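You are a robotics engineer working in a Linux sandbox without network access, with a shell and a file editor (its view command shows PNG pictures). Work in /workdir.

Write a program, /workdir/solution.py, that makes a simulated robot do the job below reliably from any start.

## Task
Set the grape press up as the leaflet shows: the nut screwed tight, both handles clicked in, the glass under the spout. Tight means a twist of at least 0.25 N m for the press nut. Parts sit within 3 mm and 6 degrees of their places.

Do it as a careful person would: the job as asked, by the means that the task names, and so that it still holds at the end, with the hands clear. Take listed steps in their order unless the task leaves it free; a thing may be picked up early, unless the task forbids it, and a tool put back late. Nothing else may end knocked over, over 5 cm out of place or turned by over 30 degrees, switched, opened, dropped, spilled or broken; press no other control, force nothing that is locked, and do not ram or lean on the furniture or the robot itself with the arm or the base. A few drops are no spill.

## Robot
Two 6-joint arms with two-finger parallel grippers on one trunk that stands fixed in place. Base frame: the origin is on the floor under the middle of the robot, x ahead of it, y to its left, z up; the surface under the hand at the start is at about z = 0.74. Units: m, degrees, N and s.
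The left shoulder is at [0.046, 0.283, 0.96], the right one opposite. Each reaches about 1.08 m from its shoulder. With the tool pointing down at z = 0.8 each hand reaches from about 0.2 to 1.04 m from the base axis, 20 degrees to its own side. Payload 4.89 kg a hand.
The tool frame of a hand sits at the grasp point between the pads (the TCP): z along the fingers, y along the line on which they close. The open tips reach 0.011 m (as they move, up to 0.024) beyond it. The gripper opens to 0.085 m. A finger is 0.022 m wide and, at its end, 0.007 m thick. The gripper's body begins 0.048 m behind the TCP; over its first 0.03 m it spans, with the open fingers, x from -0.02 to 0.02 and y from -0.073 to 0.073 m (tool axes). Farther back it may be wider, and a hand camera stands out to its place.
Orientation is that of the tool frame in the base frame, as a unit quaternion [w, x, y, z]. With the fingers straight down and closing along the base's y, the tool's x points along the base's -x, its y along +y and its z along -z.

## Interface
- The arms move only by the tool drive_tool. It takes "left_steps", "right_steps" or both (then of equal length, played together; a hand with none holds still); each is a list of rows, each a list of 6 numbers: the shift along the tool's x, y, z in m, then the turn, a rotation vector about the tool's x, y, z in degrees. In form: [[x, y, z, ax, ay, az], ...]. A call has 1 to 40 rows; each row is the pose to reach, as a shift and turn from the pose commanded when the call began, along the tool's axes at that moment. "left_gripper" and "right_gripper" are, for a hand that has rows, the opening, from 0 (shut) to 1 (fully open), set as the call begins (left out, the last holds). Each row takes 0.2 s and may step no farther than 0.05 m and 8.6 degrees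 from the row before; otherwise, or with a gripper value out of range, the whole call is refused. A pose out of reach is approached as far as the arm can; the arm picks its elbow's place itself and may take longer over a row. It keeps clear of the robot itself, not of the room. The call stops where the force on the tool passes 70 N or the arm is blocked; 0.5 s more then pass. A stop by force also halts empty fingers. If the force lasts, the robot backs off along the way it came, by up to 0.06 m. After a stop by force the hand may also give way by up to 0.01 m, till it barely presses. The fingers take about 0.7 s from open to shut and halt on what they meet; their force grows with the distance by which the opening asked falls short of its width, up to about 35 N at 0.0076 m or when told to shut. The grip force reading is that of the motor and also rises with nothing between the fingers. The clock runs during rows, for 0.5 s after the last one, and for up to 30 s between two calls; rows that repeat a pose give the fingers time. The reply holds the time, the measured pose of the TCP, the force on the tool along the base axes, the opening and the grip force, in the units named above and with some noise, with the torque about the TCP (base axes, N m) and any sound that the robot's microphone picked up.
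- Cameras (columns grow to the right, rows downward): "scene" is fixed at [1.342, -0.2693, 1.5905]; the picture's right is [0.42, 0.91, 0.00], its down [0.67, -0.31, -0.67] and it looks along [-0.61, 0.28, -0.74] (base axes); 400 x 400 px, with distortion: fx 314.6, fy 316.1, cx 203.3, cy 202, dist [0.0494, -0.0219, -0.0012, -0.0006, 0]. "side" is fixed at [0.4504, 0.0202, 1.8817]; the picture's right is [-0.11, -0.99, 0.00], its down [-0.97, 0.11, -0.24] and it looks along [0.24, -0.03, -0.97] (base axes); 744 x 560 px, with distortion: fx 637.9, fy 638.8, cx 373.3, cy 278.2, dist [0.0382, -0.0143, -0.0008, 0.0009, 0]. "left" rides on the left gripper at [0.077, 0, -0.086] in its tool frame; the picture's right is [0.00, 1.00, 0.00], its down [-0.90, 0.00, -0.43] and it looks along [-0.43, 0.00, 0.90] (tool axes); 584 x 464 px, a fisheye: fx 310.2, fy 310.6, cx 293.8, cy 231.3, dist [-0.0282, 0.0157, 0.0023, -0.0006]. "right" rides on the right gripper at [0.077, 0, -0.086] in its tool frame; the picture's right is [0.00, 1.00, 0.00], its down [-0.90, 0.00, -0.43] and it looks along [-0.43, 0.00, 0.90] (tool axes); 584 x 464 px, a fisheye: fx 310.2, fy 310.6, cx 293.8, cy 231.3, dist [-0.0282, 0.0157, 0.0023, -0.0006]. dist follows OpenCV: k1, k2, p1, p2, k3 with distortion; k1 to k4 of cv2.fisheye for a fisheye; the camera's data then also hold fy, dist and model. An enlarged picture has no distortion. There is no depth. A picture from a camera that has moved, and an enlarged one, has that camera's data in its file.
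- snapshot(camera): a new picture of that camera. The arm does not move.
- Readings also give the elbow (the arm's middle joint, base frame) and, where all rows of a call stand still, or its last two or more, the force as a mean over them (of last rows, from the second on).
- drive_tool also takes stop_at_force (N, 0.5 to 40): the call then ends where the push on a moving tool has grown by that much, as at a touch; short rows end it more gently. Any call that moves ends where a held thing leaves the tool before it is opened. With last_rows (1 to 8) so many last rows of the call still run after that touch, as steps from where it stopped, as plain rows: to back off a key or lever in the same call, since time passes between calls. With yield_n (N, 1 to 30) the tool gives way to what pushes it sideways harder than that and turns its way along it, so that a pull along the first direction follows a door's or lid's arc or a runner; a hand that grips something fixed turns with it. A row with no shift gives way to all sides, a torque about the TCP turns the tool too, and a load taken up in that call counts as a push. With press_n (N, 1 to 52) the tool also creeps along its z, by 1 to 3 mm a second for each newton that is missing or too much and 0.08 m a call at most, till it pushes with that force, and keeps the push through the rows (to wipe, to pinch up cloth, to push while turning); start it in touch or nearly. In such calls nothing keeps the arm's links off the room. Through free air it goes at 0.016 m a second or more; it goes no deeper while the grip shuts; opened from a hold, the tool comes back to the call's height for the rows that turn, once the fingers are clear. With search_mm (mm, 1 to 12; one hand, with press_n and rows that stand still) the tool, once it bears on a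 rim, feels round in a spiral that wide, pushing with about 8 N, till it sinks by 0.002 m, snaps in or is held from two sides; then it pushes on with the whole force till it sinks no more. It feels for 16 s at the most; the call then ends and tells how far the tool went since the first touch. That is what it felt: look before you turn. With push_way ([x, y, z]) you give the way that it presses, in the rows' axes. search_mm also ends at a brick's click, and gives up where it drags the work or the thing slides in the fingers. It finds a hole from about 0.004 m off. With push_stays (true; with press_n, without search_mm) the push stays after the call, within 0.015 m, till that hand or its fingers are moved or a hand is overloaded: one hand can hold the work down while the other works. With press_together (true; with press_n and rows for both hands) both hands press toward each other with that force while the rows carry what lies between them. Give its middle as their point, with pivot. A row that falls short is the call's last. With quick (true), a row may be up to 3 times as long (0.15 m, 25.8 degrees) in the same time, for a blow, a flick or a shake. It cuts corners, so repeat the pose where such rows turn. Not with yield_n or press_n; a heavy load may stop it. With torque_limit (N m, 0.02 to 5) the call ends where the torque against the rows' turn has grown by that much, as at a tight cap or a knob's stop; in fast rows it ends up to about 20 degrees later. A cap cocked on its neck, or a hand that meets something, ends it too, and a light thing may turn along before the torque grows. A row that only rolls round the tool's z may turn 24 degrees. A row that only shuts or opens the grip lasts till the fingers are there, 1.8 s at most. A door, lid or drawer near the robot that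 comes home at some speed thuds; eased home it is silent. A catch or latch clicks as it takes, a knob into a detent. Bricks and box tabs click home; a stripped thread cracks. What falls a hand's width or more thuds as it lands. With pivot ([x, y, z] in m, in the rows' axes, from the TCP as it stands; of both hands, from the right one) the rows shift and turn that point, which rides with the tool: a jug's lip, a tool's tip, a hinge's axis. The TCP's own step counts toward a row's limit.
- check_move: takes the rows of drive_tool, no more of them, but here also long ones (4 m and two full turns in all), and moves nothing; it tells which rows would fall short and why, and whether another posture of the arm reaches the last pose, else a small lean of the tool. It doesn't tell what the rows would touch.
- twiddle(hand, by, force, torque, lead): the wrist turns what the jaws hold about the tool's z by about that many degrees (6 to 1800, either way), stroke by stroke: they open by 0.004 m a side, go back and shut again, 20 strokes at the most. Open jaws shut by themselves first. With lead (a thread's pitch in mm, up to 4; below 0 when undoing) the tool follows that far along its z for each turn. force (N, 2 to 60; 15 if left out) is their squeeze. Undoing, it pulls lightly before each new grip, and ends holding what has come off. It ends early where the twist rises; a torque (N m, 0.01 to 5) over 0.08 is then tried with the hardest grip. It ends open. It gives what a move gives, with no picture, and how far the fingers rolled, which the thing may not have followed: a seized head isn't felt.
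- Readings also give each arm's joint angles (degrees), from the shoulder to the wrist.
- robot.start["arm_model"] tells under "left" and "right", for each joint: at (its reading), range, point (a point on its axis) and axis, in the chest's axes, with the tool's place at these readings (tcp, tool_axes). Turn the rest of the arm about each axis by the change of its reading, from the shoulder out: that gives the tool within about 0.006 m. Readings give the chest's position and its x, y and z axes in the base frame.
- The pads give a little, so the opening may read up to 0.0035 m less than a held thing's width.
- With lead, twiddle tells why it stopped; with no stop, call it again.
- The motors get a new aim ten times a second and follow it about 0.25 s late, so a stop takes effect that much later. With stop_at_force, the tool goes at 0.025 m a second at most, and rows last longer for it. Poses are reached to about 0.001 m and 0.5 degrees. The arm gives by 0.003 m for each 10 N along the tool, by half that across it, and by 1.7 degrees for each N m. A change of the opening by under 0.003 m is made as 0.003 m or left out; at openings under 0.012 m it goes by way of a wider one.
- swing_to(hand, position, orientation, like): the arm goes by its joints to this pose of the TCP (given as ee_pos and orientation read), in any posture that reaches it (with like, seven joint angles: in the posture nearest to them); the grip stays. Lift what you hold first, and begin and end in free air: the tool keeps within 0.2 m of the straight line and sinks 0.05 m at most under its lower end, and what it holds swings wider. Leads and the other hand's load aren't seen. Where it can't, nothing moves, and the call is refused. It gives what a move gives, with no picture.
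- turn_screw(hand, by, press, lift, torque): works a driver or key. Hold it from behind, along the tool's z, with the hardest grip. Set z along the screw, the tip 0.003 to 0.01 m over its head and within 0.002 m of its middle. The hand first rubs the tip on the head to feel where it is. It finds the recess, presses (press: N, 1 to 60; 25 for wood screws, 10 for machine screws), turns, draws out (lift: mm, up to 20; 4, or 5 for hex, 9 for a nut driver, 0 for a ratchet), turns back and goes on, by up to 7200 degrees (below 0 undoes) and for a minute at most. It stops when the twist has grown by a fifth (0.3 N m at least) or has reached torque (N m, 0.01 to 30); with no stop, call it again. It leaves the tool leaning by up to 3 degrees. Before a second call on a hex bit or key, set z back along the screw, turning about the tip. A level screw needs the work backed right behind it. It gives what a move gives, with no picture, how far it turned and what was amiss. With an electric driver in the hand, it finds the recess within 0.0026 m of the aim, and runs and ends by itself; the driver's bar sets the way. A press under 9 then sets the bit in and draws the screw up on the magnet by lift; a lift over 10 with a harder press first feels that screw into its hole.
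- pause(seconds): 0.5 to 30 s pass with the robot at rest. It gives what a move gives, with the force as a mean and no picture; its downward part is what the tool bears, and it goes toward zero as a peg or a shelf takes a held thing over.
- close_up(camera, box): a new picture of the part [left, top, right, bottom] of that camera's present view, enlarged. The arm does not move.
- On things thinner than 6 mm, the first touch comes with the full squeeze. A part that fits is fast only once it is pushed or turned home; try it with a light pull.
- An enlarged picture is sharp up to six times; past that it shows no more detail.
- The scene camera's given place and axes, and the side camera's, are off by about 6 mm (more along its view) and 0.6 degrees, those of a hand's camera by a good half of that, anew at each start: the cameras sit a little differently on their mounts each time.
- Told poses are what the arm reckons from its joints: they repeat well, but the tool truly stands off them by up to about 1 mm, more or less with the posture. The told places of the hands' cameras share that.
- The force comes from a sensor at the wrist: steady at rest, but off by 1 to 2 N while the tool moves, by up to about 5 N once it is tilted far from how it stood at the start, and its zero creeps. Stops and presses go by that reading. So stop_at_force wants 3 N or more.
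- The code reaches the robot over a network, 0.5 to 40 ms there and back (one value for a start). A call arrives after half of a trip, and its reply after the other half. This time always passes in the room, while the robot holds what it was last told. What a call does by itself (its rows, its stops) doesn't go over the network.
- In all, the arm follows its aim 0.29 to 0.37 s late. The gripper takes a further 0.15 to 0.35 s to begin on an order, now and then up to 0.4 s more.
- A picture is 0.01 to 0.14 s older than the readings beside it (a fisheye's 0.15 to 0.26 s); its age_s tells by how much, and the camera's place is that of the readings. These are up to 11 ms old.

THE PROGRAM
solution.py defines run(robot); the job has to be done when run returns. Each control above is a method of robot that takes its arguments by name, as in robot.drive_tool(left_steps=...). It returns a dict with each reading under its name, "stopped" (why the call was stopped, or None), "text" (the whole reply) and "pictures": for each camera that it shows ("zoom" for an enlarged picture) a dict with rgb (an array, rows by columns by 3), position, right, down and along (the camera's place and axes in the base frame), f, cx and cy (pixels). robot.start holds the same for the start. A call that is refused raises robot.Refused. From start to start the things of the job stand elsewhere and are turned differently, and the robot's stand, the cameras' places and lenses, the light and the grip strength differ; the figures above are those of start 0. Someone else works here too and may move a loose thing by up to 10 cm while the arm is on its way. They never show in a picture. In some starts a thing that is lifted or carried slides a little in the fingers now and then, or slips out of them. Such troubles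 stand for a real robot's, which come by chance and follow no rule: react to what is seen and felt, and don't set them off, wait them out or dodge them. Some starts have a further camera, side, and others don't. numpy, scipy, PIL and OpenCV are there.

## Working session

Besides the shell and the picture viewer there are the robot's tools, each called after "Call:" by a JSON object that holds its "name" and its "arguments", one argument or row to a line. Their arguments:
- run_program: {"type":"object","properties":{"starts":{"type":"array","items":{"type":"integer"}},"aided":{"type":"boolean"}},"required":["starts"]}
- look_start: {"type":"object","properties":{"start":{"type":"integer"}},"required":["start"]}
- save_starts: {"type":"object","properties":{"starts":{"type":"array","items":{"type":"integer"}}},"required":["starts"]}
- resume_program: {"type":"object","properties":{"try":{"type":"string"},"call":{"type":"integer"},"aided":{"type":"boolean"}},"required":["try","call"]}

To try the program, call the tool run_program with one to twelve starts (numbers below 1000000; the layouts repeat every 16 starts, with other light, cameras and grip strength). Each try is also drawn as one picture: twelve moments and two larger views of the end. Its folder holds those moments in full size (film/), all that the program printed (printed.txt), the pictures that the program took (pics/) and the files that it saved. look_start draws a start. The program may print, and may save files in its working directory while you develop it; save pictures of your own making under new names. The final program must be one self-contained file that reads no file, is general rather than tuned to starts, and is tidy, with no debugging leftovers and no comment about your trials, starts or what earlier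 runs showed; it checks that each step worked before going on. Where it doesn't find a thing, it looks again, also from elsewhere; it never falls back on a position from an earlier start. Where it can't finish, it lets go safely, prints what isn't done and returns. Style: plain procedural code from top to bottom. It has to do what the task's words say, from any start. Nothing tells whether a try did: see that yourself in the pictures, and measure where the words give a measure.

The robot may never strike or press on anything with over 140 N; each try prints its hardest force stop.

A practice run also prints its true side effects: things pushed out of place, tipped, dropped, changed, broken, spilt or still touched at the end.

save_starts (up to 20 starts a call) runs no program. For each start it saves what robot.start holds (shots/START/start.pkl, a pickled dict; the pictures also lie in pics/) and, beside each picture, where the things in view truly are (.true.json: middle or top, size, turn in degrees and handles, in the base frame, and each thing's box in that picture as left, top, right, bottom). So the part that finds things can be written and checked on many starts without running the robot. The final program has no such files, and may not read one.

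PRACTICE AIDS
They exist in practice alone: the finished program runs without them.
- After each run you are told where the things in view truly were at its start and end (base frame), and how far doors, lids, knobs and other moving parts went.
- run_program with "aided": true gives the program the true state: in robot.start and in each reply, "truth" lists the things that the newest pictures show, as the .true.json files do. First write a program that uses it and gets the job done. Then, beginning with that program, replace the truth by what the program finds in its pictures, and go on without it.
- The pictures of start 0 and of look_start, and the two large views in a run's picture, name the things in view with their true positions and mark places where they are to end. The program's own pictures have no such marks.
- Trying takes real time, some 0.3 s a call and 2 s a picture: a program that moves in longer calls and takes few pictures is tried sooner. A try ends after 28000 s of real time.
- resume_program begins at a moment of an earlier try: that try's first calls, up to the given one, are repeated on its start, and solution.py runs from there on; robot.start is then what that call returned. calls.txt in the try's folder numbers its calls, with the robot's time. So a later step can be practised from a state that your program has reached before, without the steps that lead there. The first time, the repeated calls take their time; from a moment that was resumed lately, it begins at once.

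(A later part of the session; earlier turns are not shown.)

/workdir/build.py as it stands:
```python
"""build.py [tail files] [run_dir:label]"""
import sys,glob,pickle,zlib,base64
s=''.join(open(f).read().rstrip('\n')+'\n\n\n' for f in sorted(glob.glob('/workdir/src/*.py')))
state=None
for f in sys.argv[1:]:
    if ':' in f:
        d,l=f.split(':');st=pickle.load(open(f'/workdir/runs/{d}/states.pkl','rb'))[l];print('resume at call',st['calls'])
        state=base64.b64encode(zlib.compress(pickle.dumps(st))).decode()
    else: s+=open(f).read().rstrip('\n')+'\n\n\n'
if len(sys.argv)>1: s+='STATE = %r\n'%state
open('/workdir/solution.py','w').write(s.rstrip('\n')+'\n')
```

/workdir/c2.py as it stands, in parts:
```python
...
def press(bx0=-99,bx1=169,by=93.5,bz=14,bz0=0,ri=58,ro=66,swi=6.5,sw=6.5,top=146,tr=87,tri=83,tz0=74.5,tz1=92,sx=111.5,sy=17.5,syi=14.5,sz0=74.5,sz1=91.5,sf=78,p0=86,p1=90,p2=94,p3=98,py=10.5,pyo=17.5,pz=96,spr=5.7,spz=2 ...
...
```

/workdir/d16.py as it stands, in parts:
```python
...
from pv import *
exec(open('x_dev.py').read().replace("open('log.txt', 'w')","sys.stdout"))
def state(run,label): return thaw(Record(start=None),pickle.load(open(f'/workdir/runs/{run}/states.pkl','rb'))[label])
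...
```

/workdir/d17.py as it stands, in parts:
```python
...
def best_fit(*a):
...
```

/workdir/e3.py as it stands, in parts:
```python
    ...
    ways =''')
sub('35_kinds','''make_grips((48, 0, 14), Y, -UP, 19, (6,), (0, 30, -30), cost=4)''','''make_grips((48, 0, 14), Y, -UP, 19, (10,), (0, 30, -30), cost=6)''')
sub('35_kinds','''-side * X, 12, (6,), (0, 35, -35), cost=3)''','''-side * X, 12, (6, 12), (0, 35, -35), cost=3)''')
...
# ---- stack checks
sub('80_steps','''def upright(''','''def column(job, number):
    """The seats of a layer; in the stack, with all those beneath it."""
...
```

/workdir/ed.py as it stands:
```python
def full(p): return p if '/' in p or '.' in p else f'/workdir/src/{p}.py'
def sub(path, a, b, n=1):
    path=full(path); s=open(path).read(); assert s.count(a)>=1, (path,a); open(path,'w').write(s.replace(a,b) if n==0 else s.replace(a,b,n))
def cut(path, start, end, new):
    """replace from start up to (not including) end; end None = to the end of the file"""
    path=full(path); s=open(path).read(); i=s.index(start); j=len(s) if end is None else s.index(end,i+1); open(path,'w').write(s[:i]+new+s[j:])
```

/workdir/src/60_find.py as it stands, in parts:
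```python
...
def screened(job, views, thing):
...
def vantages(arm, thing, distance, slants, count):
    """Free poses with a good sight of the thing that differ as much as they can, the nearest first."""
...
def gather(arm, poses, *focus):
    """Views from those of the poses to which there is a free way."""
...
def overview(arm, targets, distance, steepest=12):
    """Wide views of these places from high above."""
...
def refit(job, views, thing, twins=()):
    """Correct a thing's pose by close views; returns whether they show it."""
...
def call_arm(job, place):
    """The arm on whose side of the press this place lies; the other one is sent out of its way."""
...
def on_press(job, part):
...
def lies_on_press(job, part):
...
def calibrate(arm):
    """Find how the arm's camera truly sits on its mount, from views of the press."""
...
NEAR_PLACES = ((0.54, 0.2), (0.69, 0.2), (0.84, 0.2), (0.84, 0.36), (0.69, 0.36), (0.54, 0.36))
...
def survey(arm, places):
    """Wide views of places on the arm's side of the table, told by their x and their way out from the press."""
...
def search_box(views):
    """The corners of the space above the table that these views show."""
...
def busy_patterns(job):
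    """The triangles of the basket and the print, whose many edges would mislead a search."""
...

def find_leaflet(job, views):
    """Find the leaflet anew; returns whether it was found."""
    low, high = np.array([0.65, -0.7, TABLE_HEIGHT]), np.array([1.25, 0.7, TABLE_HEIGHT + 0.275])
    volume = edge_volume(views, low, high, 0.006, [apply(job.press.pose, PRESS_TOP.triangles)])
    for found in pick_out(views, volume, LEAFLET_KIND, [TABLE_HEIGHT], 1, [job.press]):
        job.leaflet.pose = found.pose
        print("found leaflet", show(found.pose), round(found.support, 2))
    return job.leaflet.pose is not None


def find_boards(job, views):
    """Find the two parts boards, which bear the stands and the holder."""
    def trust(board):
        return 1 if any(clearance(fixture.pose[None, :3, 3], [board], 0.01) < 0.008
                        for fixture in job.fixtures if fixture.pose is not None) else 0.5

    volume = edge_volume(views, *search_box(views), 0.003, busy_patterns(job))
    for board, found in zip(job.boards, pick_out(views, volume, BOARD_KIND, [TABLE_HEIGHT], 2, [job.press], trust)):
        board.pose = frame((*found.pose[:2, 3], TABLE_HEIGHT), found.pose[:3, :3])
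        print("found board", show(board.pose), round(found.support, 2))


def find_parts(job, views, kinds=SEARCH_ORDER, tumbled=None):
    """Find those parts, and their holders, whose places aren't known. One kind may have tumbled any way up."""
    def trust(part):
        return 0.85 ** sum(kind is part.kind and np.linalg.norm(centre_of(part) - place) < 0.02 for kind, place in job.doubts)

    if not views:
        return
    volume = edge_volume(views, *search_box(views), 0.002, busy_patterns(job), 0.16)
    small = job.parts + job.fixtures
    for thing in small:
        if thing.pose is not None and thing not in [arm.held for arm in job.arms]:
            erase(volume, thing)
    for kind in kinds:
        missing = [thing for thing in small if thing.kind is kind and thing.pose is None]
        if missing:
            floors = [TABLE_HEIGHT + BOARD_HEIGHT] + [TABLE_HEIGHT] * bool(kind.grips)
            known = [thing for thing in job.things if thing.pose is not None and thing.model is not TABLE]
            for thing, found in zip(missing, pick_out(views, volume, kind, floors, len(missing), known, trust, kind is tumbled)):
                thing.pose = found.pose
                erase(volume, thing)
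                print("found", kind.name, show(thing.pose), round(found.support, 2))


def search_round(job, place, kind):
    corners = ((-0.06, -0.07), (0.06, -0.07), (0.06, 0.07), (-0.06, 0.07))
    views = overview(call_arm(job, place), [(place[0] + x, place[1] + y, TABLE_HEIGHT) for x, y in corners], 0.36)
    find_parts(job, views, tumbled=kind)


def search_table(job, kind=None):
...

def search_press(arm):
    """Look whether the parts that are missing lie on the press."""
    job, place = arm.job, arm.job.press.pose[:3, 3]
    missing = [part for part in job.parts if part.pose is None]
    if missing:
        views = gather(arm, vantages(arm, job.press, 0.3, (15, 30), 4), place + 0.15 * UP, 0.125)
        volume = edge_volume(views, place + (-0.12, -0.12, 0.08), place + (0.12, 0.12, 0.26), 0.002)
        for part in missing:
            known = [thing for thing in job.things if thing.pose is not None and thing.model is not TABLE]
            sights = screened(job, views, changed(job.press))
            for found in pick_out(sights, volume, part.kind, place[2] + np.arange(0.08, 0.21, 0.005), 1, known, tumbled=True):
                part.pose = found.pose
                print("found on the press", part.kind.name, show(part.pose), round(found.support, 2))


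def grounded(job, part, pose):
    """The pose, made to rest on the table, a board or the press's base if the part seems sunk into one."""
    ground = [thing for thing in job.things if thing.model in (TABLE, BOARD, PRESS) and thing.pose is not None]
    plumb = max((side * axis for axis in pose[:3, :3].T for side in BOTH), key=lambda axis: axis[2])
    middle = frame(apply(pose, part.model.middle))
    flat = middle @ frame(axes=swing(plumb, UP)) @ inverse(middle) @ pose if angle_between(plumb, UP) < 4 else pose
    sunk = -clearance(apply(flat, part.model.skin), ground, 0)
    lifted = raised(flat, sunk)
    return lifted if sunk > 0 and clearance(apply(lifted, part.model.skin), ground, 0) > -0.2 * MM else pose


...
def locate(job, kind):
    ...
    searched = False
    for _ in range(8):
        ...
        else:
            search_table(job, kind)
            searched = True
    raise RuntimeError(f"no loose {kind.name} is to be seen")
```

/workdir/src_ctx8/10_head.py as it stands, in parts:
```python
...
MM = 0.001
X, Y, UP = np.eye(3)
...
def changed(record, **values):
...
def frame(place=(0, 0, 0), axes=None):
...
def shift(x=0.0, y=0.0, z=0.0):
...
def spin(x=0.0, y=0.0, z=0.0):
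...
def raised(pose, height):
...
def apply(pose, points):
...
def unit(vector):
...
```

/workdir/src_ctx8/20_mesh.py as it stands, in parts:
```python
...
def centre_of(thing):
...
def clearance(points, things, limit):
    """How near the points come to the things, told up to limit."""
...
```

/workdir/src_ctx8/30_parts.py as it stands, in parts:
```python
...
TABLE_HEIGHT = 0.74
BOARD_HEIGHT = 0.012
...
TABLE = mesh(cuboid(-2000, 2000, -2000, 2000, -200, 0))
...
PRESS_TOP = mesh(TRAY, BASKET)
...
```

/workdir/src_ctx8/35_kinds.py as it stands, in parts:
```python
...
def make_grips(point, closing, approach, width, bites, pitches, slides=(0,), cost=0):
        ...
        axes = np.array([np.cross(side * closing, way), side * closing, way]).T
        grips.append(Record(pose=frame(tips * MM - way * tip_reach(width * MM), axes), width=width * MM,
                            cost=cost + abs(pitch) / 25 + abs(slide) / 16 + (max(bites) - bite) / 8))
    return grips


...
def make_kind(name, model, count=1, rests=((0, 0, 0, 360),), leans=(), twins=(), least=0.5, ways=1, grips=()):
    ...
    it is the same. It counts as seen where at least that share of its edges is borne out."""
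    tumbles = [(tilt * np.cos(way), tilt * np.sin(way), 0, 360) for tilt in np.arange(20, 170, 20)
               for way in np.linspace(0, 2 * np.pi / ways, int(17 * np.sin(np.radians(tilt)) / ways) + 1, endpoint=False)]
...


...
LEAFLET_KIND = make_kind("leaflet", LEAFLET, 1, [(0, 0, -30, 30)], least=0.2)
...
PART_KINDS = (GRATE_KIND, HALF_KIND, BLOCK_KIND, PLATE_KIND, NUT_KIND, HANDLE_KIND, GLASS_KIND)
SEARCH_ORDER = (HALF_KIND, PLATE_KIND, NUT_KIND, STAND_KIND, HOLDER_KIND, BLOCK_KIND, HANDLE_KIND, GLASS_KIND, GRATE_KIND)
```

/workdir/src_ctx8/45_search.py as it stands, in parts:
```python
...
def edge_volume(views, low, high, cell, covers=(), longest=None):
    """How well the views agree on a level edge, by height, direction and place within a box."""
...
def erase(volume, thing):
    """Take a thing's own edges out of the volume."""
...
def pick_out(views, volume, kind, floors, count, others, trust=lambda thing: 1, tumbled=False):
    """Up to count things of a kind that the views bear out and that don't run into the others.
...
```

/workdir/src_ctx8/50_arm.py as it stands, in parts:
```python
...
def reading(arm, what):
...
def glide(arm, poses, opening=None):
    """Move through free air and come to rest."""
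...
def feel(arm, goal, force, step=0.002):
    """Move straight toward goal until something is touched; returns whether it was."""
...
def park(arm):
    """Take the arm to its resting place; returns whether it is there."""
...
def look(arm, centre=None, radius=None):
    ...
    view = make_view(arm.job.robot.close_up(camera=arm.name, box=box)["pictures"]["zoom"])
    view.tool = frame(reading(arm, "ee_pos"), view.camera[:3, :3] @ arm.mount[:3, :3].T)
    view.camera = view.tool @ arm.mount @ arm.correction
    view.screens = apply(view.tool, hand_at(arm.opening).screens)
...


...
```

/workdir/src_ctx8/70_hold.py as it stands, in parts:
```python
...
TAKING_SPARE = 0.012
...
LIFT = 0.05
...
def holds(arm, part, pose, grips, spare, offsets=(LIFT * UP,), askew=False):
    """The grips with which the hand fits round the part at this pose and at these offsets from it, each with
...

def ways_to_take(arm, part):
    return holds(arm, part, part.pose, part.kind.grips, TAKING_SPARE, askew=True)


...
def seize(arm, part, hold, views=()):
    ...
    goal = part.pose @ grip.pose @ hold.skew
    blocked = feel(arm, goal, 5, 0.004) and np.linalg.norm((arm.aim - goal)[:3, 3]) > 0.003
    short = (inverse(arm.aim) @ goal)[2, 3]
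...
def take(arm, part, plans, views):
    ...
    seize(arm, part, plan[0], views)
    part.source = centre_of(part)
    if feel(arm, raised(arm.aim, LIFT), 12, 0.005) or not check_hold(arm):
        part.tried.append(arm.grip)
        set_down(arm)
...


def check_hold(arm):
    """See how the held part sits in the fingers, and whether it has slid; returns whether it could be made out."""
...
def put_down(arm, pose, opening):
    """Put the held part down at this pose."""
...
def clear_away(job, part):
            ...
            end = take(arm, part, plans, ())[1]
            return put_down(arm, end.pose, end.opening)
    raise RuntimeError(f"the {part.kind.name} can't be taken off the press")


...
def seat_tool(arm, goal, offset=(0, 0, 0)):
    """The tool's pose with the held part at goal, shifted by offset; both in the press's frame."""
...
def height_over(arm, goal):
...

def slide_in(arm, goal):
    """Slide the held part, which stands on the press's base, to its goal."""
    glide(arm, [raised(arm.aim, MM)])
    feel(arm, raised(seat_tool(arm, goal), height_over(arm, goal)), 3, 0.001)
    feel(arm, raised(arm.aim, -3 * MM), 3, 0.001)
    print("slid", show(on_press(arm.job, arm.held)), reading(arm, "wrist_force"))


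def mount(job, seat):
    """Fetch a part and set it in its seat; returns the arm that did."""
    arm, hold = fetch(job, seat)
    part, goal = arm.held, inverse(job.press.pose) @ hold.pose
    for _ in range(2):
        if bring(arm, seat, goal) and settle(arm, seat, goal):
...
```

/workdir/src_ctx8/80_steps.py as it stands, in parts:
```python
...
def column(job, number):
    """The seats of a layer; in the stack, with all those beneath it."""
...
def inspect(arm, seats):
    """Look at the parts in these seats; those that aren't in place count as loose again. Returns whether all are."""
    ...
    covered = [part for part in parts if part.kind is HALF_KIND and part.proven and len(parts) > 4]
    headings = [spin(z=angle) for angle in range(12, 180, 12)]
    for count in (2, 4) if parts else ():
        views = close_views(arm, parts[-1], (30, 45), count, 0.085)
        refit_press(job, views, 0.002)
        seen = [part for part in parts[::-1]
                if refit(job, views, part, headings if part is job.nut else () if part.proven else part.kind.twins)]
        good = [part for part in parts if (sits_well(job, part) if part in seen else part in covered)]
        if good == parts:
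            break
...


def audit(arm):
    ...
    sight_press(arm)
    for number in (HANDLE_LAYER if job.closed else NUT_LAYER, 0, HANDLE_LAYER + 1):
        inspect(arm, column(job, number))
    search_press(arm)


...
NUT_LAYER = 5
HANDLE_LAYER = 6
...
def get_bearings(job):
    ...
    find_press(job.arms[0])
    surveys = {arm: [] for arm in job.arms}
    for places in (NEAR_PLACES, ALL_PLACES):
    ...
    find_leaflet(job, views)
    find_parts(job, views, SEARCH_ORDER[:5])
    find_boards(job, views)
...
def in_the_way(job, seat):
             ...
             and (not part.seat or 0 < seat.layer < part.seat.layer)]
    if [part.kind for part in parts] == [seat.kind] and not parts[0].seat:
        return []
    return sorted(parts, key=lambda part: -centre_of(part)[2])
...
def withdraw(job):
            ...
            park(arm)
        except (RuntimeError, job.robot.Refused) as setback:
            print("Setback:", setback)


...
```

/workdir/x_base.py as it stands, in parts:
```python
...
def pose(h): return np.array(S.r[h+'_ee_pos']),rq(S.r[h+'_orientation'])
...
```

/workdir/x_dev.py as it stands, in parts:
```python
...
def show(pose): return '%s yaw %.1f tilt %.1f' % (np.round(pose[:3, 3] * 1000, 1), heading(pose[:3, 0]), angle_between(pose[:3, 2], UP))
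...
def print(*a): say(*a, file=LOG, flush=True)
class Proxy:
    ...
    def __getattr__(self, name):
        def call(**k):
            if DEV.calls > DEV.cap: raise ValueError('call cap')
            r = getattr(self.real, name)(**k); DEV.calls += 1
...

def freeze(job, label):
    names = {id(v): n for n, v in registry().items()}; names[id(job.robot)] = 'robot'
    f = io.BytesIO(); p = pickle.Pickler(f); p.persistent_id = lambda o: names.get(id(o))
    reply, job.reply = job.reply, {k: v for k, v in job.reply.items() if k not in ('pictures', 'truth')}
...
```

```bash
cd /workdir && python - <<'EOF'
from ed import *
cut('60_find','def find_leaflet','def find_boards','''def find_leaflet(job):
    """Find the leaflet, which stands behind the work; returns the views that were taken of it."""
    views, low, high = [], np.array([0.65, -0.7, TABLE_HEIGHT]), np.array([1.25, 0.7, TABLE_HEIGHT + 0.275])
    for x, distance in ((0.97, 0.56), (0.9, 0.45)):
        for arm in job.arms:
            targets = [(x, job.press.pose[1, 3] + arm.side * y, TABLE_HEIGHT + 0.13) for y in (0.1, 0.32)]
            views += overview(arm, targets, distance, 45)
            park(arm)
        volume = edge_volume(views, low, high, 0.006, [apply(job.press.pose, PRESS_TOP.triangles)])
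        for found in pick_out(views, volume, LEAFLET_KIND, [TABLE_HEIGHT], 1, [job.press]):
            job.leaflet.pose = found.pose
            print("found leaflet", show(found.pose), round(found.support, 2))
            return views
    return []


''')
sub('50_arm','''    view.tool = frame(reading(arm, "ee_pos"), view.camera[:3, :3] @ arm.mount[:3, :3].T)
''','''    view.arm, view.tool = arm, frame(reading(arm, "ee_pos"), view.camera[:3, :3] @ arm.mount[:3, :3].T)
''')
cut('80_steps','    surveys = {arm: []','    find_parts(job, views, SEARCH_ORDER[:5])','''    sights, views = find_leaflet(job), []
    for arm in job.arms:
        views += survey(arm, NEAR_PLACES)
        park(arm)
    for arm in job.arms:
        calibrate(arm)
        park(arm)
    for view in sights + views:
        view.camera = view.camera @ view.arm.correction
    if sights:
        job.leaflet.pose = best_fit(sights, LEAFLET_KIND, job.leaflet.pose, 0.012).pose
        print("refound leaflet", show(job.leaflet.pose))
''')
# 2 inspect multi-start, tumbles
sub('80_steps','''    headings = [spin(z=angle) for angle in range(12, 180, 12)]
''','''    headings = [spin(z=angle) for angle in range(12, 180, 12)]
    shifts = [shift(x, y) for x, y in product((-0.012, 0, 0.012), repeat=2) if x or y]
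''')
sub('80_steps','''                if refit(job, views, part, headings if part is job.nut else () if part.proven else part.kind.twins)]
''','''                if refit(job, views, part, headings if part is job.nut else () if part.proven else part.kind.twins)
                or count > 2 and part not in covered and refit(job, views, part, shifts)]
''')
sub('35_kinds','''for tilt in np.arange(20, 170, 20)''','''for tilt in np.arange(0, 181, 20)''')
# 3 search_press
cut('60_find','def search_press','def grounded','''def search_press(arm):
    """Look whether the parts that are missing lie on the press."""
    def trust(part):
        return 1 if clearance(apply(part.pose, part.model.skin), standing(job), 0.012) < 0.011 else 0.5

    job, place = arm.job, arm.job.press.pose[:3, 3]
    if any(part.pose is None for part in job.parts):
        views = gather(arm, vantages(arm, job.press, 0.3, (15, 30), 4), place + 0.15 * UP, 0.125)
        volume = edge_volume(views, place + (-0.12, -0.12, 0.08), place + (0.12, 0.12, 0.26), 0.002)
        for kind in PART_KINDS:
            find_missing(job, screened(job, views, changed(job.press)), volume, kind,
                         place[2] + np.arange(0.08, 0.21, 0.005), trust, True)


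''')
cut('60_find','def find_parts','def search_round','''def standing(job):
    return [thing for thing in job.things if thing.pose is not None and thing.model is not TABLE]


def find_missing(job, views, volume, kind, floors, trust, tumbled):
    """Pick out those things of a kind whose places aren't known."""
    missing = [thing for thing in job.things if thing.kind is kind and thing.pose is None]
    if missing:
        for thing, found in zip(missing, pick_out(views, volume, kind, floors, len(missing), standing(job), trust, tumbled)):
            thing.pose = found.pose
            erase(volume, thing)
            print("found" + " on the press" * (len(floors) > 2), kind.name, show(thing.pose), round(found.support, 2))


def find_parts(job, views, kinds=SEARCH_ORDER, tumbled=None):
    """Find those parts, and their holders, whose places aren't known. One kind may have tumbled any way up."""
    def trust(part):
        return 0.85 ** sum(kind is part.kind and np.linalg.norm(centre_of(part) - place) < 0.02 for kind, place in job.doubts)

    if not views:
        return
    volume = edge_volume(views, *search_box(views), 0.002, busy_patterns(job), 0.16)
    for thing in job.parts + job.fixtures:
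        if thing.pose is not None and thing not in [arm.held for arm in job.arms]:
            erase(volume, thing)
    for kind in kinds:
        floors = [TABLE_HEIGHT + BOARD_HEIGHT] + [TABLE_HEIGHT] * bool(kind.grips)
        find_missing(job, views, volume, kind, floors, trust, kind is tumbled)


''')
sub('60_find','''        else:
            search_table(job, kind)
            searched = True
''','''        else:
            search_table(job, kind)
            search_press(call_arm(job, job.press.pose[:3, 3]))
            searched = True
''')
sub('80_steps','''    for number in (HANDLE_LAYER if job.closed else NUT_LAYER, 0, HANDLE_LAYER + 1):
        inspect(arm, column(job, number))
    search_press(arm)
''','''    search_press(arm)
    for number in (HANDLE_LAYER if job.closed else NUT_LAYER, 0, HANDLE_LAYER + 1):
        if not inspect(arm, column(job, number)):
            search_press(arm)
''')
sub('80_steps','''    if [part.kind for part in parts] == [seat.kind] and not parts[0].seat:
''','''    if [part.kind for part in parts] == [seat.kind] and not parts[0].seat and all(part.pose is not None for part in job.parts):
''')
sub('70_hold','''            return put_down(arm, end.pose, end.opening)
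    raise RuntimeError(f"the {part.kind.name} can't be taken off''','''            put_down(arm, end.pose, end.opening)
            return search_press(arm)
    raise RuntimeError(f"the {part.kind.name} can't be taken off''')
# 4 thin grips
sub('35_kinds','''width=width * MM,
''','''width=width * MM, shallow=bite < 3,
''')
sub('70_hold','''    blocked = feel(arm, goal, 5, 0.004) and''','''    blocked = feel(arm, goal @ shift(z=2.5 * MM * grip.shallow), 5, 0.004) and''')
# 5 glass, way out
sub('70_hold','''def ways_to_take(arm, part):
    return holds(arm, part, part.pose, part.kind.grips, TAKING_SPARE, askew=True)
''','''def way_out(job, part):
    """The offsets by which a part is lifted; from under the tray or the spout it is drawn outward first."""
    skin, outward = apply(part.pose, part.model.skin), unit((centre_of(part) - job.press.pose[:3, 3]) * (1, 1, 0))
    for way in np.outer((0, 0.015, 0.03, 0.05), outward) if not lies_on_press(job, part) else ():
        if all(clearance(skin + way + height * UP, [job.press], 3 * MM) > 2 * MM for height in (0.02, 0.035, LIFT)):
            return [way + 4 * MM * UP] * bool(way.any()) + [way + LIFT * UP]
    return [LIFT * UP]


def ways_to_take(arm, part):
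    return holds(arm, part, part.pose, part.kind.grips, TAKING_SPARE, way_out(arm.job, part), askew=True)
''')
sub('70_hold','''    part.source = centre_of(part)
    if feel(arm, raised(arm.aim, LIFT), 12, 0.005) or not check_hold(arm):
''','''    part.source, lifts = centre_of(part), [shift(*offset) @ arm.aim for offset in way_out(arm.job, part)]
    if any(feel(arm, pose, 12, 0.005) for pose in lifts) or not check_hold(arm):
''')
cut('70_hold','def slide_in','def mount','''def slide_in(arm, goal):
    """Slide the held part, which stands on the press's base, to its goal; less far if it rides up there."""
    level = height_over(arm, goal)
    for short in (0, 2 * MM):
        glide(arm, [raised(arm.aim, MM)])
        feel(arm, raised(seat_tool(arm, goal, (short, 0, 0)), height_over(arm, goal)), 3, 0.001)
        feel(arm, raised(arm.aim, -4 * MM), 3, 0.001)
        print("slid", show(on_press(arm.job, arm.held)), round(level * 1000, 1), reading(arm, "wrist_force"))
        if height_over(arm, goal) < level + 0.8 * MM:
            return


''')
# 6
sub('80_steps','''        except (RuntimeError, job.robot.Refused) as setback:
            print("Setback:", setback)
            setbacks''','''        except (RuntimeError, ValueError, LookupError, job.robot.Refused) as setback:
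            print("Setback:", setback)
            setbacks''')
sub('x_dev.py',"raise ValueError('call cap')","raise OSError('call cap')")
sub('x_dev.py',"""def freeze(job, label):
""","""def freeze(job, label):
    if label.startswith('setback') and 'RuntimeError' not in traceback.format_exc(): print(traceback.format_exc())
""")
EOF
python build.py x_dev.py x_s1.py && python chk.py; grep -n "slid " runs/024*/log.txt runs/023*/log.txt | cut -c1-150; grep -B1 "^slid " runs/024*/log.txt | grep touch
```

```text
unused: ['ALL_KINDS', 'run']
runs/024_start50/log.txt:635:slid [133.6  -0.6  14.9] yaw -19.8 tilt 0.3 [0.7 1.2 1.7]
runs/024_start52/log.txt:646:slid [132.4  -0.1  14.7] yaw 0.1 tilt 0.2 [-0.7  0.1  0. ]
runs/024_start54/log.txt:586:slid [132.8  -0.5  14.5] yaw 180.0 tilt 0.2 [ 0.6 -0.9  0.3]
runs/024_start55/log.txt:650:slid [132.7   0.2  13.9] yaw 0.1 tilt 0.1 [ 0.3 -1.1 -1.2]
runs/024_start56/log.txt:529:slid [133.3  -0.2  14.4] yaw -40.1 tilt 0.1 [ 0.8  0.6 -0.4]
runs/024_start57/log.txt:1052:slid [133.2   0.6  16.8] yaw -179.9 tilt 0.5 [ 0.8 -0.4  0.7]
runs/023_start35/log.txt:392:slid [132.9  -0.3  15.4] yaw 0.3 tilt 0.2 [-0.6 -0.8 -0.3]
runs/023_start38/log.txt:552:slid [133.3   0.1  14.9] yaw -180.0 tilt 0.0 [0.3 0.1 0.8]
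runs/023_start39/log.txt:420:slid [133.1  -0.2  15.2] yaw -179.9 tilt 0.4 [-0.6  0.5 -0.1]
runs/023_start43/log.txt:458:slid [133.    0.2  13.9] yaw 19.8 tilt 0.2 [1.  0.3 1. ]
runs/023_start47/log.txt:479:slid [132.9  -0.4  15. ] yaw 179.8 tilt 0.1 [ 0.3 -0.9  0.5]
runs/024_start50/log.txt-touch 1.0 [0.7 1.1 1.4]
runs/024_start52/log.txt-touch 0.5 [-0.7  0.3  0.6]
runs/024_start54/log.txt-touch 0.4 [ 0.7 -0.8  0.6]
runs/024_start55/log.txt-touch -0.0 [ 0.9 -0.6 -1.2]
runs/024_start56/log.txt-touch 0.3 [ 0.6  0.6 -0.7]
runs/024_start57/log.txt-touch 1.2 [0.8 0.1 0.4]
```

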